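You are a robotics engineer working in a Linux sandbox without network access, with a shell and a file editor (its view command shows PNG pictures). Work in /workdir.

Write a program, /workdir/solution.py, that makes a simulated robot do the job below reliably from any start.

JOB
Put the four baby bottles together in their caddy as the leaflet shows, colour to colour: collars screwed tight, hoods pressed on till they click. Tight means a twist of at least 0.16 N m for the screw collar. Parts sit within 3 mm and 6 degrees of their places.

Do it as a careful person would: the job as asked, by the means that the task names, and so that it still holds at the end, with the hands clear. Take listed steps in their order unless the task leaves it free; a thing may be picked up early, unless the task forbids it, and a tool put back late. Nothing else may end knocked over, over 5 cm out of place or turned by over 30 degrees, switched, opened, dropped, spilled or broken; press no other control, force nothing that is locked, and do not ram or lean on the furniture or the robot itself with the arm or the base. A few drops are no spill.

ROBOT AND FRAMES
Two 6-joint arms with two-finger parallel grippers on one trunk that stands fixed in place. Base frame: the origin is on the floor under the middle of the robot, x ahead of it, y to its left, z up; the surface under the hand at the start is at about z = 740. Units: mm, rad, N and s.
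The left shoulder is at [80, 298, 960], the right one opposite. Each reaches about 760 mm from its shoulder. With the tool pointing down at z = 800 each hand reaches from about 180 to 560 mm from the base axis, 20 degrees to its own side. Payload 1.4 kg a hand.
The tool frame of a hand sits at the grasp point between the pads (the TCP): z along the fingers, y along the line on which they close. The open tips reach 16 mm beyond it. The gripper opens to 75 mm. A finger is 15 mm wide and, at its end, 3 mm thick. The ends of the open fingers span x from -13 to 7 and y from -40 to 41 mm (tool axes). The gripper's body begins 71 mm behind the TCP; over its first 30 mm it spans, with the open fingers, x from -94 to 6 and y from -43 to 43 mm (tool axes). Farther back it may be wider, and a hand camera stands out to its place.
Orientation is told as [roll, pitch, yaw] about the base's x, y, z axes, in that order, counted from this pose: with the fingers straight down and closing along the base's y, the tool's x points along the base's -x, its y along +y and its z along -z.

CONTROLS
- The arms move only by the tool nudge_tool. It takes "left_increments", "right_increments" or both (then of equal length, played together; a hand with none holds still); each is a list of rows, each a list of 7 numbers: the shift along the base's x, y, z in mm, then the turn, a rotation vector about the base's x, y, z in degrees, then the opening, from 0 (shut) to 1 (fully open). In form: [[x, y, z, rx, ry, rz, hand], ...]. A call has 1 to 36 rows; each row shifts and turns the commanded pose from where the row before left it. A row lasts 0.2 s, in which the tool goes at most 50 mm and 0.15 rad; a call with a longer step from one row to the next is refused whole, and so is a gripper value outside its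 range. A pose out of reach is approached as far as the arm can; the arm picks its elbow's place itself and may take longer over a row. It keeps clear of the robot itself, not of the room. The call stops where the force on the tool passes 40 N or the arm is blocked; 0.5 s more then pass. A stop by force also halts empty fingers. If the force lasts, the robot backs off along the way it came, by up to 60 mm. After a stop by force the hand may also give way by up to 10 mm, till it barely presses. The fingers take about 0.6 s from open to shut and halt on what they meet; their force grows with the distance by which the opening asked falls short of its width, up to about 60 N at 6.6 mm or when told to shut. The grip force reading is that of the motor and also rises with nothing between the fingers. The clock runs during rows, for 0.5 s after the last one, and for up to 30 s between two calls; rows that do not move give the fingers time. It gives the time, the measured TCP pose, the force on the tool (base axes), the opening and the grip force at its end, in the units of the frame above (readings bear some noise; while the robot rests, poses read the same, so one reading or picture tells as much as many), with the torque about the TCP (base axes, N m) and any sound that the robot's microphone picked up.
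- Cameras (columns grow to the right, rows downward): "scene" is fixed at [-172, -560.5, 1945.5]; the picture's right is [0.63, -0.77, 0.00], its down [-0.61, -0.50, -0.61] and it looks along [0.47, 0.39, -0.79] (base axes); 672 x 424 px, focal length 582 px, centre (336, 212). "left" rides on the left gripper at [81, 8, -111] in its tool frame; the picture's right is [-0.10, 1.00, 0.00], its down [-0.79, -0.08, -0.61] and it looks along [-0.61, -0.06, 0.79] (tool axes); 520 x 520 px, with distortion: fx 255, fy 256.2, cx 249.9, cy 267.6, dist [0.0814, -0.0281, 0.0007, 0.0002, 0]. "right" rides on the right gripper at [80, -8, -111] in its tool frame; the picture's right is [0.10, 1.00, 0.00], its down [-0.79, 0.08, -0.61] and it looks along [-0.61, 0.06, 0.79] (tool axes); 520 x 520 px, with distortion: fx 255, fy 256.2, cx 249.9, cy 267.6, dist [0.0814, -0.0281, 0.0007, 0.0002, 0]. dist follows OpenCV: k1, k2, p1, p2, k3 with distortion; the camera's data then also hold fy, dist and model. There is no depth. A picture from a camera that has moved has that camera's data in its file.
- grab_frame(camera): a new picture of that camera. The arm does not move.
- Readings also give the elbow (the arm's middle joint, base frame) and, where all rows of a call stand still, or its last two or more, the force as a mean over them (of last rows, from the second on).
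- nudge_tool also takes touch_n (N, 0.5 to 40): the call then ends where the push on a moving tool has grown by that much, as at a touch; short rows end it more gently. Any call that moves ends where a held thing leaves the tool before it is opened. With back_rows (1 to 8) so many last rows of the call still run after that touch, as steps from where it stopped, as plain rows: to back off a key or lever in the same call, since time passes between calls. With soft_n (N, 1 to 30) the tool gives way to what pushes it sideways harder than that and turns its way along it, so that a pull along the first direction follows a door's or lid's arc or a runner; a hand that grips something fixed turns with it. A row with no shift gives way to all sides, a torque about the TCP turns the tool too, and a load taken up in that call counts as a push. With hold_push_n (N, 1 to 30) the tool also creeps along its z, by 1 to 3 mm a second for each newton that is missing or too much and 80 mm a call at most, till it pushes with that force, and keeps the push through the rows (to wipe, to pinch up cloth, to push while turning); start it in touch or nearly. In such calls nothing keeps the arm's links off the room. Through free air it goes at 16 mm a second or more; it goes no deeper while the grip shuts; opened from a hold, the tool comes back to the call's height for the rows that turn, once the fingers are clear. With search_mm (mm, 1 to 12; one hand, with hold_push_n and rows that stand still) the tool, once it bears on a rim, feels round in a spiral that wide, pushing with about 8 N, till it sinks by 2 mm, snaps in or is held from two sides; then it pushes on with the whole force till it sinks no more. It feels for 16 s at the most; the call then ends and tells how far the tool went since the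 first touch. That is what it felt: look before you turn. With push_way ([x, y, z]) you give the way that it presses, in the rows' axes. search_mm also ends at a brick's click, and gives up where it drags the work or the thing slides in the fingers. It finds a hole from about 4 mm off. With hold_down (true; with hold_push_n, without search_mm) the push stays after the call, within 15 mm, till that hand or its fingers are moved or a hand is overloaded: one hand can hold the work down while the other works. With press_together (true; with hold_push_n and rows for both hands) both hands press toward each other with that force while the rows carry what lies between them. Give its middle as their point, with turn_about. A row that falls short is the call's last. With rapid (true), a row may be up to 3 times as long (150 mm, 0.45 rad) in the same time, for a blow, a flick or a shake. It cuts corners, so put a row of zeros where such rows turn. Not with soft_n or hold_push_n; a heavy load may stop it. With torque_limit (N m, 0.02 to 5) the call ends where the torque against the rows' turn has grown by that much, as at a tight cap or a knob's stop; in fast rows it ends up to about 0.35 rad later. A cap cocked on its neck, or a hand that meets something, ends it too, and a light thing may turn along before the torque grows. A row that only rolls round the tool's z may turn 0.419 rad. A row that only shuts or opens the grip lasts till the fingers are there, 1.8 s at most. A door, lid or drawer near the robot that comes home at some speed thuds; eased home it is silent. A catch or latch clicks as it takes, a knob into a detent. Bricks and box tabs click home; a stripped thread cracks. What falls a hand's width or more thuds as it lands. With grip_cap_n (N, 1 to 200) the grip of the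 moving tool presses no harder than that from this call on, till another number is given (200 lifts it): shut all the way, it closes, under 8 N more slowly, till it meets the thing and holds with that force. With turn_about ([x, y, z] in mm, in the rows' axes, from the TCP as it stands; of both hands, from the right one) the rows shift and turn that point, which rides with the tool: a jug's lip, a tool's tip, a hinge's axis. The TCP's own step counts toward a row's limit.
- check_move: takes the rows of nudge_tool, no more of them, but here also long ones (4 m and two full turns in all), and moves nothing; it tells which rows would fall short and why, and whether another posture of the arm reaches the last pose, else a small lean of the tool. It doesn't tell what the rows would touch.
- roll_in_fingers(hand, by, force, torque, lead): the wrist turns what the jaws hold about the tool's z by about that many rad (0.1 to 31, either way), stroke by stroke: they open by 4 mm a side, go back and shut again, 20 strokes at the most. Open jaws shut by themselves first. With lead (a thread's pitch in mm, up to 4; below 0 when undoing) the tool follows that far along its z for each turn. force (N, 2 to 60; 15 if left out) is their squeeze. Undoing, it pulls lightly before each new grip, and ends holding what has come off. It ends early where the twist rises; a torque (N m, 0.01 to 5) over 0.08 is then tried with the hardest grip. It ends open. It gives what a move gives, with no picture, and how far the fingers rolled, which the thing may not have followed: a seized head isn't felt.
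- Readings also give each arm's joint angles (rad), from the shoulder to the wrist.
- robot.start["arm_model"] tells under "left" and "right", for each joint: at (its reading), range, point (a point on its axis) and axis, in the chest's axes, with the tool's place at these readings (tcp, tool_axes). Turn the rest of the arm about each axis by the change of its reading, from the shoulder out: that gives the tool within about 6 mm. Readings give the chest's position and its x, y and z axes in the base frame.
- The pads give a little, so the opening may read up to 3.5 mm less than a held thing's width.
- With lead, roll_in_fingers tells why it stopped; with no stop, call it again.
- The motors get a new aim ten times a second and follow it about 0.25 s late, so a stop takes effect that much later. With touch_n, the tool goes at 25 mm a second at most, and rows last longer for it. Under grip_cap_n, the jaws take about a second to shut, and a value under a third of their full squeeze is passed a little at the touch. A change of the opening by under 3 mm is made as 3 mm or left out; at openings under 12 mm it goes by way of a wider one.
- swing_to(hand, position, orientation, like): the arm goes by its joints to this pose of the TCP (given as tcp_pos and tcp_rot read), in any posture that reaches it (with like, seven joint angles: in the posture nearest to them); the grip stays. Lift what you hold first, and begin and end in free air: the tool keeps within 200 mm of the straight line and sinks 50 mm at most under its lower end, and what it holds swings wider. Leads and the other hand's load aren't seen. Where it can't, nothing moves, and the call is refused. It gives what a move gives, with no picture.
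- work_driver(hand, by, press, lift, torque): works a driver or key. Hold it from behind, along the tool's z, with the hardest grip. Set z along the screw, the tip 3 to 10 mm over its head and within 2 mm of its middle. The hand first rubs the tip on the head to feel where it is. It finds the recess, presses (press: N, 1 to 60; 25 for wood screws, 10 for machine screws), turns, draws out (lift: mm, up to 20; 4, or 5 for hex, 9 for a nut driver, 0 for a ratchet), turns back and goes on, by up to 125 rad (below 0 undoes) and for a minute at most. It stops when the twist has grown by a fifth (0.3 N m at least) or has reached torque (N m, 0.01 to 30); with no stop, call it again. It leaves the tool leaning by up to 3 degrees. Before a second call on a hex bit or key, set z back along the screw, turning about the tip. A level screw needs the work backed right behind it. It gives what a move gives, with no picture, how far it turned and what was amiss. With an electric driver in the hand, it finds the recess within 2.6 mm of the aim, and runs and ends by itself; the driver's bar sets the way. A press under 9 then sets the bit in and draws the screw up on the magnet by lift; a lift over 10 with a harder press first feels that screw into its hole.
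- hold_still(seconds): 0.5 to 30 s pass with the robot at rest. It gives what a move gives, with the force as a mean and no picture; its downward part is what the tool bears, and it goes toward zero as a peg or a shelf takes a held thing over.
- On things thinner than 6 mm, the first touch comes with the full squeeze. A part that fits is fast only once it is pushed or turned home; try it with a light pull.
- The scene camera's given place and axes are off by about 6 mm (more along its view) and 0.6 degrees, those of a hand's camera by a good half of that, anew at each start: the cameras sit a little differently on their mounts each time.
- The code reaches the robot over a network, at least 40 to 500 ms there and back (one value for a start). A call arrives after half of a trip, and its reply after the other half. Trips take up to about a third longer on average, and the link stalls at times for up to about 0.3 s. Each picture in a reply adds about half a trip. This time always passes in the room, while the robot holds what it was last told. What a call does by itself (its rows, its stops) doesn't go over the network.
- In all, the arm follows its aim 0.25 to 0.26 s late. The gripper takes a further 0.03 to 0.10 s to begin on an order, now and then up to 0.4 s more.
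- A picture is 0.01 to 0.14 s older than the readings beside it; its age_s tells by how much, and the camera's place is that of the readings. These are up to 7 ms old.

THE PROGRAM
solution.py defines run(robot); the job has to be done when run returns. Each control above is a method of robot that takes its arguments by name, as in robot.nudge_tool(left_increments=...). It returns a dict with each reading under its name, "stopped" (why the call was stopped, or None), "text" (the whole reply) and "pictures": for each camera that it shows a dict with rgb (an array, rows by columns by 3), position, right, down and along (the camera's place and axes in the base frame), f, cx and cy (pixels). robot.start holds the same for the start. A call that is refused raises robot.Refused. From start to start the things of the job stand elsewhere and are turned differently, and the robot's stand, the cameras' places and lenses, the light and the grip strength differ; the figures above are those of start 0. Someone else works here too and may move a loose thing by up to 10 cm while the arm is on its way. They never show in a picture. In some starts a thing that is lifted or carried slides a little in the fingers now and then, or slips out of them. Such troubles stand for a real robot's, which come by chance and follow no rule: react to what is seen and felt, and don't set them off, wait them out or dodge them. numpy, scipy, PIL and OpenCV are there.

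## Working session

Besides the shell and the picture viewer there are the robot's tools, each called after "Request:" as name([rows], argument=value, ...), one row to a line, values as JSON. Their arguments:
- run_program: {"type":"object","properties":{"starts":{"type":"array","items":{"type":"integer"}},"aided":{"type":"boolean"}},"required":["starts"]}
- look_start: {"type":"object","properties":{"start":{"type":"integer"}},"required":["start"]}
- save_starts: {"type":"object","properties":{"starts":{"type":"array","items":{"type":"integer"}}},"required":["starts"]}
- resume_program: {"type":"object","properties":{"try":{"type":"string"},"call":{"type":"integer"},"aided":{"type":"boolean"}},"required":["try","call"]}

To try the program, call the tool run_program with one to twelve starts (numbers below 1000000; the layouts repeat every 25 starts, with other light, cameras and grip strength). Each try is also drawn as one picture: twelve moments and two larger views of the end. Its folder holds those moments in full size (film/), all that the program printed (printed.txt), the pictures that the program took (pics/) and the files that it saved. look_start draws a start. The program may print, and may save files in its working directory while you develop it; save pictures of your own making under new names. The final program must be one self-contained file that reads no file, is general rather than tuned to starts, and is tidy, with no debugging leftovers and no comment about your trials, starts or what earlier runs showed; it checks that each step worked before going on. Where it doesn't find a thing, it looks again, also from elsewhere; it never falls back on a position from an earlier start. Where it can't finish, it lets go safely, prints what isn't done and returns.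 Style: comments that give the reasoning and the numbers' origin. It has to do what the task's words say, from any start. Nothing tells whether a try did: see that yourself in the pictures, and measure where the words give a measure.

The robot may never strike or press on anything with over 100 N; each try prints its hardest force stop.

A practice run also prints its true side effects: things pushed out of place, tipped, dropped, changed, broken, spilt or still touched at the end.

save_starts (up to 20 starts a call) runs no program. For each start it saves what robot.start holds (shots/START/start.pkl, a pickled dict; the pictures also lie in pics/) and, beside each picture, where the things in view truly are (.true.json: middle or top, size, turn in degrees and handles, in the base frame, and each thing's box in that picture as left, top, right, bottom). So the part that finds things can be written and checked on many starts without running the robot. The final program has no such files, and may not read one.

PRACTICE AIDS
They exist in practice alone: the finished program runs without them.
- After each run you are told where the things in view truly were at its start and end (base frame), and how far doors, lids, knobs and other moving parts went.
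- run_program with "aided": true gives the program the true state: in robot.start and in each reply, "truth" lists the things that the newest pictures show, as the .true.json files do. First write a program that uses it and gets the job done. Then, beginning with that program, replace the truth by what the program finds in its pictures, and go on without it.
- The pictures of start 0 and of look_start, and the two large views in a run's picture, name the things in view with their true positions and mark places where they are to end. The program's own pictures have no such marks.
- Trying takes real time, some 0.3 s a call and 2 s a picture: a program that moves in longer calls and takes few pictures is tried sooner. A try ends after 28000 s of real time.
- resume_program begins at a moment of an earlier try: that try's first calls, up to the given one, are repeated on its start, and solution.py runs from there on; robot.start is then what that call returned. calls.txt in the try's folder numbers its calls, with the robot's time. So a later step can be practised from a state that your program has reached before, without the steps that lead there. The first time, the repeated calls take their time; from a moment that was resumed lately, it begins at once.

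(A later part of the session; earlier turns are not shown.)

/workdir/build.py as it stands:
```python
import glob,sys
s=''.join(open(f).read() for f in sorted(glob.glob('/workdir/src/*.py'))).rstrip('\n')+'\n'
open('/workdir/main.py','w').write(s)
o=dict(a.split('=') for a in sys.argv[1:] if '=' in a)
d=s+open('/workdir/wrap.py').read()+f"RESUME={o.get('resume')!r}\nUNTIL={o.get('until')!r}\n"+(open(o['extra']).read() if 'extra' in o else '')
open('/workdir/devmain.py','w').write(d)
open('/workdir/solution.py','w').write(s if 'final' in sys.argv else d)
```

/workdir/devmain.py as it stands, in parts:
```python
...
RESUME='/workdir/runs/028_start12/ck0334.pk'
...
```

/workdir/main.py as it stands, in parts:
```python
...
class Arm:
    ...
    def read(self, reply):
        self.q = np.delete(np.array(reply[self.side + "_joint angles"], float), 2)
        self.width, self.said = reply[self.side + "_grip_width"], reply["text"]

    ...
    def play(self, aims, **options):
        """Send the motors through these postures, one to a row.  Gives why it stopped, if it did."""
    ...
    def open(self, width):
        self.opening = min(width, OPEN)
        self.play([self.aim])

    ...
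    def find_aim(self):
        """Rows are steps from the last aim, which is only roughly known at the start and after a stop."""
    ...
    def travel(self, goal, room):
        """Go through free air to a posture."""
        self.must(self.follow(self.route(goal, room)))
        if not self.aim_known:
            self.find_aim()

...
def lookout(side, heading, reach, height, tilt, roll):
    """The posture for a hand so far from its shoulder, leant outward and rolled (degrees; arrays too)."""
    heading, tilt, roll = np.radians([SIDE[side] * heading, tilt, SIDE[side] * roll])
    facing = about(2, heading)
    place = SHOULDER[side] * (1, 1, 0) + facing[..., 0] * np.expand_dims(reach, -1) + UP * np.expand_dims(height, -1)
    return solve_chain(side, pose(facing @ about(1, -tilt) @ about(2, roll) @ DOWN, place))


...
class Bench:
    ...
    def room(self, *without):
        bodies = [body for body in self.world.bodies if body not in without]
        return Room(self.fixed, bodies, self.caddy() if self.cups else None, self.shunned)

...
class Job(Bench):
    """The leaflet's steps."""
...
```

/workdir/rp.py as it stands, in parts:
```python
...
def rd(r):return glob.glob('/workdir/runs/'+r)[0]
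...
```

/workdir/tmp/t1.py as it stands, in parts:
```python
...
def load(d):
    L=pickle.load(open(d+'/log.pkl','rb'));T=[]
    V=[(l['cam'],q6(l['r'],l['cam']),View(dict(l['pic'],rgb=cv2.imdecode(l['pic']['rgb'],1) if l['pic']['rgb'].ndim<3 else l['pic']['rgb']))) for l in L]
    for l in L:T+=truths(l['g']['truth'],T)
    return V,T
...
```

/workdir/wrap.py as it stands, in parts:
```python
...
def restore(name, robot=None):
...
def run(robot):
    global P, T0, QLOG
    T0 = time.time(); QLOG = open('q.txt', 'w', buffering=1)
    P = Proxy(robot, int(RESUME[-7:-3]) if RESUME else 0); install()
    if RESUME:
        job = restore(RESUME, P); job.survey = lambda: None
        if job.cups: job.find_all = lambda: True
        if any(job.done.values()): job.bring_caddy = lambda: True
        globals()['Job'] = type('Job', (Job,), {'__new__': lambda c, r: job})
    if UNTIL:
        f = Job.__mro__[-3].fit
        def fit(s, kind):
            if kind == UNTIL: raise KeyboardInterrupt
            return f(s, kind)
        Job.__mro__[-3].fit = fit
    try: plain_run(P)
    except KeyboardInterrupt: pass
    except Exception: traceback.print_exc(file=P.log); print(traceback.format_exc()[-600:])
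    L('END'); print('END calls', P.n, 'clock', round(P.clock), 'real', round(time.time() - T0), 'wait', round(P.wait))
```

Request:
resume_program(try="028_start12", call=334, aided=true)

```text
start 12: the program ran to its end; ended at 1200 s after 321 calls; force stops 0; side effects: none; picture: runs/029_start12/film.png
truly, at the start (base frame, mm): bottle caddy middle [482.0, -90.0, 756.0], turned -90.0 degrees; baby bottle middle [360.0, -39.0, 790.0], turned -79.0 degrees; vent tube middle [544.0, -555.0, 753.0], turned -76.0 degrees; teat middle [272.0, -315.0, 760.0], turned -85.0 degrees; baby bottle middle [355.0, 74.0, 790.0], turned -128.0 degrees; vent tube middle [456.0, -559.0, 753.0], turned -66.0 degrees; teat middle [541.0, -379.0, 760.0], turned 64.0 degrees; baby bottle middle [674.0, 293.0, 790.0], turned 121.0 degrees; vent tube middle [341.0, -315.0, 753.0], turned 74.0 degrees; teat middle [398.0, -237.0, 760.0], turned 39.0 degrees; baby bottle middle [402.0, 231.0, 790.0], turned 36.0 degrees; vent tube middle [267.0, -540.0, 753.0], turned -174.0 degrees; teat middle [593.0, -269.0, 760.0], turned 96.0 degrees; screw collar middle [253.0, -389.0, 749.0], turned -17.0 degrees; bottle hood middle [292.0, 360.0, 764.0], turned -180.0 degrees; screw collar middle [261.0, -33.0, 749.0], turned 122.0 degrees
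truly, at the end (base frame, mm): bottle caddy middle [482.0, -90.0, 756.0], turned -90.0 degrees; baby bottle middle [482.0, 34.0, 798.0], turned -78.0 degrees; vent tube middle [484.0, -212.0, 816.0], turned 176.0 degrees; teat middle [484.0, -211.0, 870.0], turned -59.0 degrees; baby bottle middle [483.0, -48.0, 798.0], turned -150.0 degrees; vent tube middle [483.0, -48.0, 816.0], turned 57.0 degrees; teat middle [483.0, -128.0, 870.0], turned 95.0 degrees; baby bottle middle [483.0, -130.0, 798.0], turned 61.0 degrees; vent tube middle [482.0, 33.0, 816.0], turned 126.0 degrees; teat middle [494.0, 39.0, 874.0], turned 71.0 degrees; baby bottle middle [484.0, -213.0, 798.0], turned -8.0 degrees; vent tube middle [483.0, -129.0, 816.0], turned 68.0 degrees; teat middle [593.0, -269.0, 760.0], turned 96.0 degrees; screw collar middle [253.0, -389.0, 749.0], turned -17.0 degrees; bottle hood middle [292.0, 360.0, 764.0], turned -180.0 degrees; screw collar middle [261.0, -33.0, 749.0], turned 122.0 degrees
Trying again: the right arm stopped: stopped in row 4 (right hand): the held thing left the tool; the commanded pose is now the measured one.
Trying again: the right arm stopped: stopped in row 7 (right hand): the held thing left the tool; the commanded pose is now the measured one.
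Trying again: the tan teat is not where it was.
Trying again: a teat is missing.
Trying again: a teat is missing.
Trying again: a teat is missing.
Trying again: a teat is missing.
Trying again: a teat is missing.
Giving up: too many tries went wrong.
Not done on the teal bottle: teat, collar, hood.
Not done on the pink bottle: teat, collar, hood.
Not done on the yellow bottle: collar, hood.
Not done on the purple bottle: collar, hood.
END calls 655 clock 1199 real 337 wait 282
```

```bash
cd /workdir && W=200 ./lg 029_start12 334 520 | grep -v "look . n[0-9]*$" | grep -v "==" | head -90
```

```text
 334 547 save failed Can't pickle <class '<run_path>.Job'>: import of module '<run_path>' failed
 334 547 save failed Can't pickle <class '<run_path>.Job'>: import of module '<run_path>' failed
 334 547 save failed Can't pickle <class '<run_path>.Job'>: import of module '<run_path>' failed
 334 547 take grip 4.5 lean 12.0 cost 0.0 0.0 seat [489.8 -129.8 849.6]
 334 547 approach right tan teat [549. -379.5 740.3] t0 s19 q [-16. 101. 117. 74. 157. -2.]
 336 556 look r n4 | +tan teat [548.9 -379.5 740.3] t0 s20 T [-7.9 0.5 -0.3] tilt 0
 338 558 look r n3 | +tan teat [548.9 -379.5 740.3] t0 s21 T [-7.9 0.5 -0.3] tilt 0
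 342 564 settle off [-0.9 -1.1 -0.6]
 343 564 look r n3 | +tan teat [548.9 -379.6 740.3] t0 s22 T [-7.9 0.6 -0.3] tilt 0
 347 569 settle off [-2.7 1. -1.9]
 348 572 shut 28.1 8.8
 350 574 look r n2 load ok in [6.8 0.1 23.] a-12.1 w26.4 at [547.4 -379.7 757.5] T [-7.4 0.7 0.5] tilt 0 | Xtan teat [548.9 -379.6 740.3] t0 s22 T [-8.9 0.6 17.7] tilt 0
 350 574 put q [39. 74. 122. 96. 158. 1.]
 352 579 look r n5 load ok in [7.3 0.1 24.3] a-10.2 w26.4 at [488. -127.8 878.3] T [-6.7 0.8 -0.3] tilt 2 | +yellow bottle [489.6 -130. 748.3] t0 s7 T [-6.6 0. -0.3] tilt 0
 358 586 settle off [0.9 1. 2.1]
 359 586 look r n5 load ok in [7.5 -0.1 23.7] a-10.3 w26.4 at [488.1 -130.3 859.8] T [-5.5 1.3 -0.8] tilt 1 | +yellow bottle [489.6 -130.3 748.4] t1 s8 T [-6.6 0.3 -0.4] tilt 0
 363 591 settle off [0.1 1. -1.2]
 364 591 look r n5 load ok in [7.5 0. 23.9] a-10.5 w26.4 at [488.9 -131.4 862.6] T [-6.3 0.4 -0.6] tilt 1 | +yellow bottle [489.6 -130.4 748.5] t1 s9 T [-6.6 0.4 -0.5] tilt 0
 369 596 look r n5 load ok in [7.4 0. 24.1] a-10.6 w26.4 at [489.8 -131.6 862.] T [-6.1 0.6 -0.] tilt 1 | +yellow bottle [489.5 -130.4 748.5] t1 s10 T [-6.5 0.4 -0.5] tilt 0
 376 606 look r n6 | -yellow bottle [489.7 -131. 748.5] t1 s10 T [-6.7 1. -0.5] tilt 0 | +tan teat [489.2 -129.5 850.9] t0 s2 T [-6.2 1.5 -0.9] tilt 0
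 376 606 save failed Can't pickle <class '<run_path>.Job'>: import of module '<run_path>' failed
 376 606 seated True [-0.5 1.5 102.5] tan teat [489.2 -129.5 850.9] t0 s2
 376 606 save failed Can't pickle <class '<run_path>.Job'>: import of module '<run_path>' failed
 376 606 take grip 4.5 lean 6.0 cost 0.1 0.0 seat [490.6 -213.7 849.2]
 376 606 approach right tan teat [279.1 -317. 740.3] t0 s16 q [-8. 27. 252. 26. 159. 7.]
 378 612 look r n5 | +tan teat [279.2 -316.9 740.3] t0 s17 T [-7.2 1.9 -0.3] tilt 0
 380 614 look r n5 | +tan teat [279.1 -316.9 740.4] t0 s18 T [-7.1 1.9 -0.4] tilt 0
 384 620 settle off [-1.9 -0.6 -0.4]
 385 620 look r n4 | +tan teat [279.2 -316.8 740.4] t0 s19 T [-7.2 1.8 -0.4] tilt 0
 389 625 settle off [-1. 0.3 -1.1]
 390 627 shut 28.1 5.9
 391 630 !! stopped in row 4 (right hand): the held thing left the tool; the commanded pose is now the measured one []
 391 630 TROUBLE the right arm stopped: stopped in row 4 (right hand): the held thing left the tool; the commanded pose is now the measured one
 394 635 save failed Can't pickle <class '<run_path>.Job'>: import of module '<run_path>' failed
 394 635 search
 399 645 save failed Can't pickle <class '<run_path>.Job'>: import of module '<run_path>' failed
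 399 645 take grip 4.5 lean 6.0 cost 0.1 0.0 seat [490.6 -213.7 849.2]
 399 645 approach right tan teat [280.7 -315.9 739.9] t0 s2 q [-7. 27. 252. 25. 159. 7.]
 401 650 look r n4 | +tan teat [280.7 -316.1 740.1] t0 s3 T [-7.7 2.1 -0.1] tilt 0
 404 653 look r n5 | +tan teat [280.7 -316.1 740.2] t0 s4 T [-7.7 2.1 -0.2] tilt 0
 406 655 look r n4 | +tan teat [280.7 -316.1 740.2] t0 s5 T [-7.7 2.1 -0.2] tilt 0
 410 662 shut 28.4 10.7
 412 664 look r n5 load ok in [4.7 -0.1 22.] a-7.9 w27.1 at [282.5 -315.7 759.4] T [-7.5 1.7 0.6] tilt 0 | Xtan teat [280.7 -316.1 740.2] t0 s5 T [-5.7 2.1 19.8] tilt 0
 412 664 put q [21. 75. 121. 108. 157. -4.]
 413 667 !! stopped in row 7 (right hand): the held thing left the tool; the commanded pose is now the measured one ['heard: thud']
 413 667 TROUBLE the right arm stopped: stopped in row 7 (right hand): the held thing left the tool; the commanded pose is now the measured one
 415 669 save failed Can't pickle <class '<run_path>.Job'>: import of module '<run_path>' failed
 415 669 search
 420 678 save failed Can't pickle <class '<run_path>.Job'>: import of module '<run_path>' failed
 420 678 take grip 4.5 lean 6.0 cost 0.0 0.0 seat [490.6 -213.7 849.1]
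 420 678 approach right tan teat [287.7 -315.9 740.1] t0 s2 q [-7. 28. 249. 26. 159. 7.]
 422 684 look r n5 | +tan teat [287.7 -315.9 740.2] t0 s3 T [-7.7 1.9 -0.2] tilt 0
 425 687 look r n5 | +tan teat [287.7 -315.8 740.2] t0 s4 T [-7.7 1.8 -0.2] tilt 0
 427 689 look r n4 | +tan teat [287.7 -315.8 740.3] t0 s5 T [-7.7 1.8 -0.3] tilt 0
 429 694 shut 28.1 9.8
 431 695 look r n5 load ok in [1.5 -0.1 20.5] a-6.1 w25.1 at [288.6 -315.8 760.7] T [-6.6 1.8 0.3] tilt 0 | Xtan teat [287.7 -315.8 740.3] t0 s5 T [-5.7 1.8 20.7] tilt 0
 431 695 put q [21. 75. 121. 108. 157. -4.]
 433 700 look r n7 load ok in [1.5 -0.2 20.6] a-6.1 w25.1 at [489.7 -215.5 880.4] T [-5.7 1.5 -0.4] tilt 0 | +purple bottle [490.6 -213.7 747.6] t0 s29 T [-7.6 0.7 0.4] tilt 0
 437 705 look r n7 load ok in [1.4 -0. 20.8] a-5.7 w25.1 at [490.2 -213.2 861.4] T [-6.2 1.2 -0.4] tilt 0 | +purple bottle [490.7 -213.7 747.6] t0 s30 T [-7.7 0.7 0.4] tilt 0
 449 725 look r n8 | -purple bottle [490.6 -213.7 747.6] t0 s30 T [-6.6 0.7 0.4] tilt 0 | +tan teat [491. -212.7 850.5] t0 s2 T [-7. 1.7 -0.5] tilt 0
 449 725 save failed Can't pickle <class '<run_path>.Job'>: import of module '<run_path>' failed
 449 725 seated True [0.3 1. 102.9] tan teat [491. -212.7 850.5] t0 s2
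 449 725 save failed Can't pickle <class '<run_path>.Job'>: import of module '<run_path>' failed
 449 725 take grip 4.5 lean 24.0 cost 0.1 0.1 seat [488.5 33.6 849.9]
 449 725 approach right tan teat [405.3 -238. 740.3] t0 s43 q [19. 43. 230. -0. 161. 7.]
 451 730 look r n8 | +tan teat [405.3 -238. 740.3] t0 s44 T [-7.3 1. -0.3] tilt 0
 453 733 look r n6 | +tan teat [405.3 -238. 740.3] t0 s45 T [-7.3 1. -0.3] tilt 0
 455 735 look r n4 | -tan teat [405.3 -238. 740.3] t0 s45 T [-7.3 1. -0.3] tilt 0
 458 741 shut 27.4 9.0
 460 743 look r n3 load ok in [9.8 0.1 23.4] a-22.3 w26.7 at [404.6 -237.5 758.3] T [-7.6 1.5 0.7] tilt 0 | Xtan teat [405.3 -238. 740.3] t0 s45 T [-8.3 2. 18.7] tilt 0
 460 743 put q [67. 89. 97. 85. 158. 3.]
 462 749 look r n3 load ok in [9.8 0.5 24.] a-22.5 w26.7 at [486.4 35.6 882.9] T [-6.4 0.8 1.2] tilt 3 | +teal bottle [488.6 33.8 748.3] t1 s20 T [-6.6 0.2 -0.3] tilt 0
 467 754 look r n3 load ok in [10.2 0.2 23.5] a-23.5 w26.7 at [487.1 35.5 862.7] T [-5.7 0.8 0.3] tilt 2 | +teal bottle [488.7 33.5 748.2] t1 s21 T [-6.7 0.5 -0.2] tilt 0
 471 758 look r n3 load ok in [10.2 0.2 23.4] a-23.4 w26.7 at [487.7 32.5 860.5] T [-6. 0.7 0.5] tilt 1 | +teal bottle [489. 33. 748.3] t1 s22 T [-7. 1. -0.3] tilt 0
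 475 764 settle off [-1.9 0. -0.2]
 476 764 look r n3 load ok in [10.1 0.2 23.3] a-22.9 w26.7 at [491.1 33.9 863.] T [-6.4 1.2 -0.] tilt 1 | +teal bottle [488.9 33. 748.3] t1 s23 T [-6.9 1. -0.3] tilt 0
 480 769 settle off [-1.8 0.1 -0.6]
 487 780 look r n2 | -teal bottle [488.9 33. 748.3] t1 s23 T [-6.9 1. -0.3] tilt 0 | -tan teat [497.2 39.9 849.8] t0 s1 T [-10.3 1.5 5.7] tilt 22
 487 780 save failed Can't pickle <class '<run_path>.Job'>: import of module '<run_path>' failed
 487 780 search
 498 808 save failed Can't pickle <class '<run_path>.Job'>: import of module '<run_path>' failed
 498 808 seated False [12.9 5.1 104.5] tan teat [501.1 36.9 852.8] t9 s2
 498 808 take grip 4.5 lean 24.0 cost 0.1 0.1 seat [488.2 31.8 849.8]
 498 808 approach left tan teat [501.1 36.9 852.8] t9 s2 q [50. 85. 104. 93. 155. 34.]
 500 812 look l n5 | -tan teat [501.3 37. 853.] t9 s2 T [-14.3 4.4 2.5] tilt 22
 503 816 look l n4 | -tan teat [501.2 37. 853.] t9 s2 T [-14.3 4.4 2.4] tilt 22
 503 816 TROUBLE the tan teat is not where it was
 504 819 save failed Can't pickle <class '<run_path>.Job'>: import of module '<run_path>' failed
 504 819 search
```

```bash
cd /workdir && cat > tmp/u5.py <<'E'
from rp import *
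A=[eval(l) for l in open(rd(sys.argv[1])+'/a.txt')]
np.set_printoptions(precision=1,suppress=True,linewidth=200,formatter={'float':lambda x:f'{x:6.1f}'})
for p,a in zip(A,A[1:]):
    if int(sys.argv[2])<=a[0]<=int(sys.argv[3]):
        aim,q=np.array(a[3]),np.array(a[4]);print(a[0],a[2],'daim',np.clip(1000*(aim-p[3]),-99,99),'dq',np.clip(1000*(q-p[4]),-99,99),'aim-q',1000*(aim-q))
E
./py tmp/u5.py 029_start12 335 375; ./py tmp/u5.py 029_start12 461 486
```

```text
337 3 daim [  -4.7   47.8   27.0  -72.6    0.0   -9.4] dq [  -2.0   40.0   44.0  -82.0    0.0   -2.0] aim-q [  -3.5    6.7   14.9  -13.6   -0.7   -7.3]
339 4 daim [  -3.1   65.5  -11.3  -62.1    0.0   -2.0] dq [  -7.0   79.0  -21.0  -48.0    0.0   -5.0] aim-q [   0.4   -6.8   24.6  -27.7   -0.7   -4.3]
340 1 daim [   5.8  -18.0   15.7   -7.6    0.0    0.0] dq [   3.0   -7.0   19.0  -20.0   -3.0   -6.0] aim-q [   3.2  -17.8   21.2  -15.3    2.3    1.7]
341 1 daim [   0.0   -2.8  -11.0   12.4    7.7    7.3] dq [  -1.0   -9.0    0.0    5.0    9.0    6.0] aim-q [   4.2  -11.6   10.3   -7.9    1.0    3.0]
342 1 daim [   0.0   13.6   -2.0    1.4  -11.0    0.0] dq [   1.0    2.0   -1.0   -2.0  -11.0    1.0] aim-q [   3.2    0.0    9.3   -4.5    1.0    2.0]
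344 2 daim [   1.8    7.9    0.0  -15.4   10.4    2.1] dq [   2.0   12.0  -16.0   -3.0    5.0    0.0] aim-q [   3.0   -4.1   25.3  -16.9    6.4    4.0]
345 2 daim [   0.0  -12.9   10.2   -1.6    0.0    0.9] dq [   0.0   -4.0   16.0   -6.0    2.0    0.0] aim-q [   3.0  -13.0   19.5  -12.4    4.4    4.9]
346 1 daim [   0.0    0.0    0.0   10.0   -7.6    0.9] dq [  -3.0    0.0    3.0    7.0   -7.0    0.0] aim-q [   6.0  -13.0   16.5   -9.4    3.9    5.8]
347 1 daim [  -0.3    0.0   -8.8  -10.2   10.6    0.9] dq [   3.0   -1.0   -7.0   -8.0    9.0    0.0] aim-q [   2.7  -12.0   14.7  -11.6    5.4    6.7]
348 1 daim [   0.0    0.0    0.0    0.0    0.0    0.0] dq [   2.0    0.0    0.0    0.0    0.0    2.0] aim-q [   0.7  -12.0   14.7  -11.6    5.4    4.7]
349 4 daim [   0.0  -32.7  -25.0   60.9    0.0    0.0] dq [  -2.0  -27.0  -24.0   55.0    0.0    2.0] aim-q [   2.7  -17.7   13.7   -5.7    5.4    2.7]
351 17 daim [  99.0  -99.0  -45.6   99.0   -8.6   20.8] dq [  99.0  -99.0  -54.0   99.0   -7.0   19.0] aim-q [  -0.6  -16.7   22.1  -14.6    3.8    4.6]
353 1 daim [  -6.3   59.6  -74.8   58.2   10.8   -9.8] dq [  -7.0   36.0  -55.0   43.0    7.0   -7.0] aim-q [   0.1    7.0    2.3    0.6    7.6    1.8]
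354 1 daim [   6.6    7.4   -6.6    4.1   -8.8    8.5] dq [   5.0    9.0   -8.0    7.0    0.0    3.0] aim-q [   1.8    5.4    3.7   -2.3   -1.2    7.3]
355 3 daim [   0.0    3.4   52.4  -54.7   -0.5    0.0] dq [   0.0    7.0   40.0  -49.0    0.0    0.0] aim-q [   1.8    1.7   16.1   -8.0   -1.8    7.3]
356 1 daim [   0.0  -12.4    1.3    9.3   -1.5    0.0] dq [  -3.0    0.0    3.0    6.0   -5.0    0.0] aim-q [   4.8  -10.7   14.4   -4.6    1.7    7.3]
357 1 daim [  -0.6   -1.4    0.0  -10.3    9.4    0.0] dq [   0.0   -4.0    4.0   -9.0    5.0    2.0] aim-q [   4.2   -8.0   10.4   -5.9    6.1    5.3]
358 1 daim [   1.1   12.0   -9.5   11.1   -8.8   -6.3] dq [   0.0    2.0    3.0    2.0   -5.0   -7.0] aim-q [   5.3    2.0   -2.1    3.3    2.3    6.0]
360 1 daim [  -7.6    0.0   -4.0    1.5   -3.1    8.3] dq [  -2.0    2.0   -5.0    8.0   -2.0    5.0] aim-q [  -0.3   -0.0   -1.1   -3.2    1.2    9.4]
361 1 daim [   0.0  -11.7   -1.3  -11.1    0.0    0.0] dq [  -3.0   -2.0   -3.0   -7.0    0.0    2.0] aim-q [   2.7   -9.8    0.6   -7.4    1.2    7.4]
362 1 daim [   4.1    0.0    0.0    9.1    0.0   -7.3] dq [   5.0   -7.0    5.0   -1.0    0.0   -3.0] aim-q [   1.8   -2.8   -4.4    2.7    1.2    3.1]
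363 1 daim [  -5.9   10.5    0.5    1.7    0.0    0.0] dq [  -5.0    0.0    2.0    0.0   -2.0   -2.0] aim-q [   0.9    7.7   -5.9    4.4    3.2    5.1]
365 1 daim [   7.2    0.0   14.0  -15.3   11.8    6.6] dq [   5.0    5.0    1.0   -6.0   12.0    9.0] aim-q [   3.1    2.7    7.1   -4.9    3.0    2.7]
366 1 daim [   0.0  -13.5    0.9    0.0  -11.1  -10.8] dq [  -2.0   -1.0   -1.0    2.0   -8.0   -9.0] aim-q [   5.1   -9.8    9.0   -6.9   -0.1    0.8]
367 1 daim [   0.0   -2.4    1.5   -0.1    8.9    7.8] dq [   0.0   -4.0    3.0    0.0    1.0    0.0] aim-q [   5.1   -8.2    7.5   -7.0    7.8    8.6]
368 1 daim [   0.0    0.0    0.0   -1.3    0.7    1.1] dq [   0.0    0.0    0.0    0.0    0.0    2.0] aim-q [   5.1   -8.2    7.5   -8.3    8.6    7.8]
370 1 daim [   0.5   -2.5    4.8   -3.8    0.0    0.0] dq [   0.0    0.0   -2.0    0.0    0.0    0.0] aim-q [   5.6  -10.7   14.3  -12.1    8.6    7.8]
371 1 daim [   1.2   -1.5    4.0   -2.8    0.0    0.0] dq [   2.0    0.0    4.0   -3.0    0.0    0.0] aim-q [   4.8  -12.2   14.2  -11.9    8.6    7.8]
372 5 daim [   0.0   15.1   49.4  -54.5    0.0    1.3] dq [  -2.0   -7.0   37.0  -42.0    2.0    0.0] aim-q [   6.8    9.8   26.6  -24.4    6.6    9.1]
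373 1 daim [  -4.2  -15.5  -17.9   17.1   -2.3   -4.6] dq [  -3.0   -3.0    3.0    3.0   -2.0   -4.0] aim-q [   5.6   -2.7    5.7  -10.2    6.3    8.5]
374 1 daim [   0.0    0.0    0.0    0.0    0.0    0.0] dq [   1.0    0.0    0.0    0.0    6.0    0.0] aim-q [   4.6   -2.7    5.7  -10.2    0.3    8.5]
375 8 daim [   0.0  -42.4  -99.0   99.0    0.0    0.0] dq [  -1.0  -44.0  -99.0   99.0   -4.0   -1.0] aim-q [   5.6   -1.1   -7.8    0.3    4.3    9.5]
461 21 daim [  99.0   99.0  -99.0   99.0  -21.8  -50.8] dq [  99.0   99.0  -99.0   99.0  -15.0  -47.0] aim-q [   1.2    8.0   -1.3  -10.1   -2.6   -4.5]
463 1 daim [  -9.5  -22.9   64.8  -46.1   -6.9   -3.8] dq [  -7.0   -9.0   60.0  -49.0   -5.0   -6.0] aim-q [  -1.3   -6.0    3.5   -7.2   -4.4   -2.3]
464 1 daim [   0.0   -1.5  -10.0    0.0   -1.0    8.2] dq [   0.0   -3.0    1.0   -5.0   -4.0    7.0] aim-q [  -1.3   -4.4   -7.4   -2.2   -1.4   -1.1]
465 2 daim [   0.0   -9.0   72.6  -55.9    9.1   -9.0] dq [   0.0   -9.0   42.0  -38.0    5.0   -5.0] aim-q [  -1.3   -4.4   23.2  -20.2    2.7   -5.1]
466 1 daim [   0.0    0.0   12.4   -7.8   -9.2    0.0] dq [   0.0    2.0   16.0   -9.0   -5.0    0.0] aim-q [  -1.3   -6.4   19.6  -18.9   -1.5   -5.1]
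468 1 daim [  -2.1  -29.7   64.4  -49.8   14.0    0.0] dq [   0.0  -30.0   73.0  -58.0    9.0   -2.0] aim-q [  -3.4   -6.2   10.9  -10.7    3.5   -3.1]
469 1 daim [  -1.2   -1.0  -13.1   12.0   -8.5    5.8] dq [   0.0    0.0   -2.0    2.0   -2.0    6.0] aim-q [  -4.7   -7.1   -0.1   -0.6   -3.0   -3.4]
470 1 daim [  -1.3   -1.0   -2.9    2.8    0.0   -9.3] dq [  -2.0   -5.0    0.0    2.0   -2.0  -11.0] aim-q [  -3.9   -3.1   -3.0    0.2   -1.0   -1.7]
472 1 daim [  -1.9   13.1   -8.6    2.9   -4.2    9.1] dq [  -3.0    7.0  -19.0   14.0   -3.0    5.0] aim-q [  -2.9    2.9    7.4  -11.0   -2.2    2.5]
473 1 daim [   0.0  -13.2   14.1  -14.0    0.0    0.0] dq [  -2.0  -10.0   28.0  -25.0   -2.0    2.0] aim-q [  -0.9   -0.2   -6.5    0.0   -0.2    0.5]
474 1 daim [   5.0   14.9  -20.7   17.0    8.2   -6.5] dq [   5.0   10.0  -21.0   21.0    7.0   -3.0] aim-q [  -0.8    4.6   -6.2   -4.0    1.0   -3.0]
475 1 daim [  -5.6  -13.2    9.9  -11.6  -10.0    0.0] dq [  -5.0    0.0   -5.0   -7.0   -7.0    0.0] aim-q [  -1.4   -8.5    8.6   -8.7   -2.0   -3.0]
477 1 daim [   0.0   26.3  -36.1   34.7   -3.0    8.9] dq [  -2.0    7.0  -26.0   28.0   -7.0    5.0] aim-q [   0.6   10.8   -1.5   -2.0    2.0    0.9]
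478 2 daim [   3.5    4.1    9.9    0.0   10.7   -7.9] dq [   4.0    2.0   21.0   -7.0    9.0    0.0] aim-q [   0.0   13.0  -12.6    5.0    3.7   -7.1]
479 2 daim [  -5.4    2.9  -20.7   -0.6   -9.9   -1.4] dq [  -4.0    7.0  -19.0    5.0   -5.0   -5.0] aim-q [  -1.4    8.9  -14.3   -0.6   -1.2   -3.4]
480 1 daim [   5.8  -12.3    0.0    0.0    8.3    8.3] dq [   2.0    0.0   -6.0    0.0    8.0    5.0] aim-q [   2.4   -3.4   -8.3   -0.6   -0.8   -0.2]
481 6 daim [   0.0   -3.7   71.4  -67.3  -11.6   -7.0] dq [   3.0  -19.0   54.0  -66.0   -7.0   -4.0] aim-q [  -0.6   11.9    9.1   -1.9   -5.4   -3.2]
482 5 daim [  -5.9   23.4  -32.8   18.9    0.0    0.0] dq [  -3.0   10.0  -15.0    9.0   -3.0   -1.0] aim-q [  -3.5   25.4   -8.7    8.0   -2.4   -2.2]
483 5 daim [  -2.0  -15.6   37.1  -20.3    5.8   -5.1] dq [  -4.0   -4.0   24.0  -32.0   -4.0   -2.0] aim-q [  -1.5   13.7    4.4   19.7    7.4   -5.3]
484 1 daim [   1.6  -10.8  -14.0  -24.7   -9.3    2.7] dq [   2.0    0.0    2.0   -5.0   -3.0    0.0] aim-q [  -1.9    3.0  -11.6    0.0    1.1   -2.6]
485 1 daim [   0.0    0.0    0.0    0.0    0.0    0.0] dq [  -2.0   -3.0    7.0   -5.0    0.0    2.0] aim-q [   0.1    6.0  -18.6    5.0    1.1   -4.6]
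486 8 daim [   0.0  -83.4  -95.9   99.0    0.0    0.0] dq [   0.0  -80.0  -89.0   99.0    0.0   -2.0] aim-q [   0.1    2.6  -25.5   15.1    1.1   -2.6]
```

```bash
cd /workdir && python3 - <<'E'
p='/workdir/wrap.py';s=open(p).read()
s=s.replace("        globals()['Job'] = type('Job', (Job,), {'__new__': lambda c, r: job})\n","")
s=s.replace("job = restore(RESUME, P); job.survey = lambda: None","job = restore(RESUME, P); Job.survey = lambda s: None; Job.__new__ = lambda c, *a: job; Job.__init__ = lambda *a: None")
s=s.replace("job.find_all = lambda: True","Job.find_all = lambda s: True").replace("job.bring_caddy = lambda: True","Job.bring_caddy = lambda s: True").replace("Job.__mro__[-3]","Job")
open(p,'w').write(s)
E
cat > tmp/x1.py <<'E'
def work(s):
    arm=s.arms['right'];rng=np.random.default_rng(0);out=[]
    arm.travel(lookout('right',30,500,920,20,0),s.room());arm.find_aim();q0=arm.aim
    def rec(tag):
        r=P.last;out.append((tag,arm.aim.copy(),q6(r),np.r_[r['right_tcp_pos'],r['right_tcp_rot']],r['clock']))
    q6=lambda r:np.delete(np.array(r['right_joint angles']),2)
    rec('s')
    for rows in (1,4):
        for k in range(20):
            goal=q0+rng.normal(0,.012,6);arm.play(np.linspace(arm.aim,goal,rows+1)[1:]);rec(rows)
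            if k%2:P.hold_still(seconds=1.);rec('h')
    for j in (1,2,3):
        for d in [3]*7+[-3]*10:
            arm.play([arm.aim+np.eye(6)[j]*d/1000]);rec(10+j)
    pickle.dump(out,open('out.pkl','wb'))
Job.work=work
E
python3 build.py resume=/workdir/runs/028_start12/ck0334.pk extra=tmp/x1.py
```

```text
(no output)
```

Request:
resume_program(try="028_start12", call=334)

```text
start 12: the program ran to its end; ended at 706 s after 113 calls; force stops 0; side effects: none; picture: runs/030_start12/film.png
truly, at the start (base frame, mm): bottle caddy middle [482.0, -90.0, 756.0], turned -90.0 degrees; baby bottle middle [360.0, -39.0, 790.0], turned -79.0 degrees; vent tube middle [544.0, -555.0, 753.0], turned -76.0 degrees; teat middle [272.0, -315.0, 760.0], turned -85.0 degrees; baby bottle middle [355.0, 74.0, 790.0], turned -128.0 degrees; vent tube middle [456.0, -559.0, 753.0], turned -66.0 degrees; teat middle [541.0, -379.0, 760.0], turned 64.0 degrees; baby bottle middle [674.0, 293.0, 790.0], turned 121.0 degrees; vent tube middle [341.0, -315.0, 753.0], turned 74.0 degrees; teat middle [398.0, -237.0, 760.0], turned 39.0 degrees; baby bottle middle [402.0, 231.0, 790.0], turned 36.0 degrees; vent tube middle [267.0, -540.0, 753.0], turned -174.0 degrees; teat middle [593.0, -269.0, 760.0], turned 96.0 degrees; screw collar middle [253.0, -389.0, 749.0], turned -17.0 degrees; bottle hood middle [292.0, 360.0, 764.0], turned -180.0 degrees; screw collar middle [261.0, -33.0, 749.0], turned 122.0 degrees
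truly, at the end (base frame, mm): bottle caddy middle [482.0, -90.0, 756.0], turned -90.0 degrees; baby bottle middle [482.0, 34.0, 798.0], turned -78.0 degrees; vent tube middle [483.0, -213.0, 816.0], turned 175.0 degrees; teat middle [272.0, -315.0, 760.0], turned -85.0 degrees; baby bottle middle [483.0, -48.0, 798.0], turned -150.0 degrees; vent tube middle [483.0, -48.0, 816.0], turned 57.0 degrees; teat middle [541.0, -379.0, 760.0], turned 64.0 degrees; baby bottle middle [483.0, -130.0, 798.0], turned 61.0 degrees; vent tube middle [482.0, 35.0, 816.0], turned 126.0 degrees; teat middle [398.0, -237.0, 760.0], turned 39.0 degrees; baby bottle middle [483.0, -213.0, 798.0], turned -8.0 degrees; vent tube middle [484.0, -129.0, 816.0], turned 67.0 degrees; teat middle [593.0, -269.0, 760.0], turned 96.0 degrees; screw collar middle [253.0, -389.0, 749.0], turned -17.0 degrees; bottle hood middle [292.0, 360.0, 764.0], turned -180.0 degrees; screw collar middle [261.0, -33.0, 749.0], turned 122.0 degrees
Not done on the teal bottle: teat, collar, hood.
Not done on the pink bottle: teat, collar, hood.
Not done on the yellow bottle: teat, collar, hood.
Not done on the purple bottle: teat, collar, hood.
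END calls 447 clock 706 real 49 wait 48
```

```bash
cd /workdir && cat > tmp/u6.py <<'E'
from rp import *
O=pickle.load(open(rd(sys.argv[1])+'/out.pkl','rb'))
np.set_printoptions(precision=1,suppress=True,linewidth=200,formatter={'float':lambda x:f'{x:5.0f}'})
for i,(p,a) in enumerate(zip(O,O[1:])):
    if i<18 or 30<=i<45: print(a[0],'daim',1000*(a[1]-p[1]),'dq',1000*(a[2]-p[2]),'lag',1000*(a[1]-a[2]))
for j in (11,12,13):
    X=np.array([a[2] for a in O if a[0]==j]);print(j);print(1000*(X-X[0])[:,1:4].T)
E
./py tmp/u6.py 030_start12
```

```text
1 daim [    2    -2     8     1    -6     4] dq [    2     0     5     5    -6     0] lag [   -0    -1     3    -4    -0     4]
1 daim [   14    13   -16   -16    -1    -4] dq [    9     7   -14   -12    -5     2] lag [    5     5     1    -8     4    -2]
h daim [    0     0     0     0     0     0] dq [    2     0     0     0     2     0] lag [    3     5     1    -8     2    -2]
1 daim [  -44   -14    -7     6     1    -4] dq [  -41    -4     5    -9     3    -5] lag [    0    -5   -11     7    -1    -1]
1 daim [   33    15    13    25    -1     8] dq [   27     2     2    30    -1     3] lag [    6     9     0     2    -1     4]
h daim [    0     0     0     0     0     0] dq [    0     2     0     2     0     0] lag [    6     7     0     0    -1     4]
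1 daim [    6   -11    -7   -27     2    -2] dq [    8     0    -5   -23     0    -2] lag [    4    -5    -2    -4     2     5]
1 daim [  -23    -4     7    18     8     2] dq [  -15     0    -5    16     5     4] lag [   -4    -9    10    -3     5     2]
h daim [    0     0     0     0     0     0] dq [   -2     0    -2     1     2     0] lag [   -2    -9    12    -4     3     2]
1 daim [    4     1    11    11   -18    14] dq [    2     0    10     6   -13    12] lag [    0    -8    13     2    -2     4]
1 daim [   24    11    -6   -22    33     5] dq [   19     3     0   -16    26     9] lag [    5     0     7    -4     4     1]
h daim [    0     0     0     0     0     0] dq [    2     2     0     0     0     0] lag [    3    -2     7    -4     4     1]
1 daim [    5     6     1   -11   -18   -16] dq [    5     5     2   -11   -12   -14] lag [    4    -0     6    -3    -1    -1]
1 daim [  -37   -11     1    23   -14   -16] dq [  -30    -2     2    18   -12   -16] lag [   -3    -9     5     1    -3    -1]
h daim [    0     0     0     0     0     0] dq [    0     0     0     0     2     0] lag [   -3    -9     5     1    -5    -1]
1 daim [   10   -19    16   -14    18     5] dq [    5   -10     9    -5     9     2] lag [    2   -18    12    -8     4     2]
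1 daim [   24    30   -13   -20    -3    11] dq [   28     2    19   -37     0    14] lag [   -2    10   -20     9     1    -1]
h daim [    0     0     0     0     0     0] dq [    0    -2     0     0     0     0] lag [   -2    12   -20     9     1    -1]
4 daim [    1    19   -16   -26   -12   -23] dq [    4    16   -32   -11    -4   -18] lag [    3     6    -2     1    -3    -2]
4 daim [  -27    -7    -8     5   -11    12] dq [  -21     2   -13     7   -12     4] lag [   -2    -3     3    -1    -2     6]
h daim [    0     0     0     0     0     0] dq [    0     0     0     0     0     0] lag [   -2    -3     3    -1    -2     6]
4 daim [   21    13     7    25    29    11] dq [   17     1    13    18    23    14] lag [    2     9    -3     6     5     3]
4 daim [  -33    -1     4    -7   -12    -9] dq [  -30     4    -3     2    -2    -7] lag [   -0     4     4    -4    -6     1]
h daim [    0     0     0     0     0     0] dq [    0     0     0     0     0     0] lag [   -0     4     4    -4    -6     1]
4 daim [   32   -19   -27    -6   -14     8] dq [   30     3   -44     7   -14     8] lag [    2   -18    21   -17    -6     1]
4 daim [   -7     5    13    -5    10   -31] dq [   -5    -7    28   -16     2   -22] lag [   -0    -6     6    -6     2    -8]
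h daim [    0     0     0     0     0     0] dq [    0     0     0     0     0     0] lag [   -0    -6     6    -6     2    -8]
4 daim [    7    -2    -4   -23     6    14] dq [    5    -5     0   -25     3     5] lag [    2    -3     2    -4     5     1]
4 daim [  -10    -2    36    28    -5   -14] dq [   -7    -3    42    20     0    -9] lag [   -1    -2    -4     4     0    -4]
h daim [    0     0     0     0     0     0] dq [    0     0     2     0     0     0] lag [   -1    -2    -6     4     0    -4]
4 daim [   26    14    -9     1    10    22] dq [   21     5   -12     5     2    16] lag [    4     7    -3     1     8     2]
4 daim [  -12   -13   -30    12   -34    -7] dq [   -7     7   -33    12   -24    -4] lag [   -2   -13    -1     0    -2    -1]
h daim [    0     0     0     0     0     0] dq [    0     0     0     0     0     0] lag [   -2   -13    -1     0    -2    -1]
11
[[    0     0     2     0     7     5    12    16    16    18    14    14    11     7     7    -9    -9]
 [    0     6    11    11    -1     2    -3   -12    -7   -10    -7   -17   -10    -7    -7    16     4]
 [    0    -3    -5    -7     5     2     5    11     7    12     5    14     9     7     7    -9    -2]]
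12
[[    0     0     0     0     0     0     0     0    -2     0    -2    -2    -2     1     1     0     1]
 [    0     2     3     5     7    14    14     7    14     3     3     7    -2   -21   -19   -12   -19]
 [    0     2     6     4     6     4     7    11     2     9     4     2     7    14    14     4    11]]
13
[[    0     1    -4    -2    -4    -2    -4    -2    -2     1     1    -2    -2     0    -9    -7    -7]
 [    0     0    10    10     7     7     7    -2   -12   -16   -16     2     2   -11    17     0     0]
 [    0     4    -2     0     7     7    11    16    19    19    19     2     2     7   -17    -9   -10]]
```

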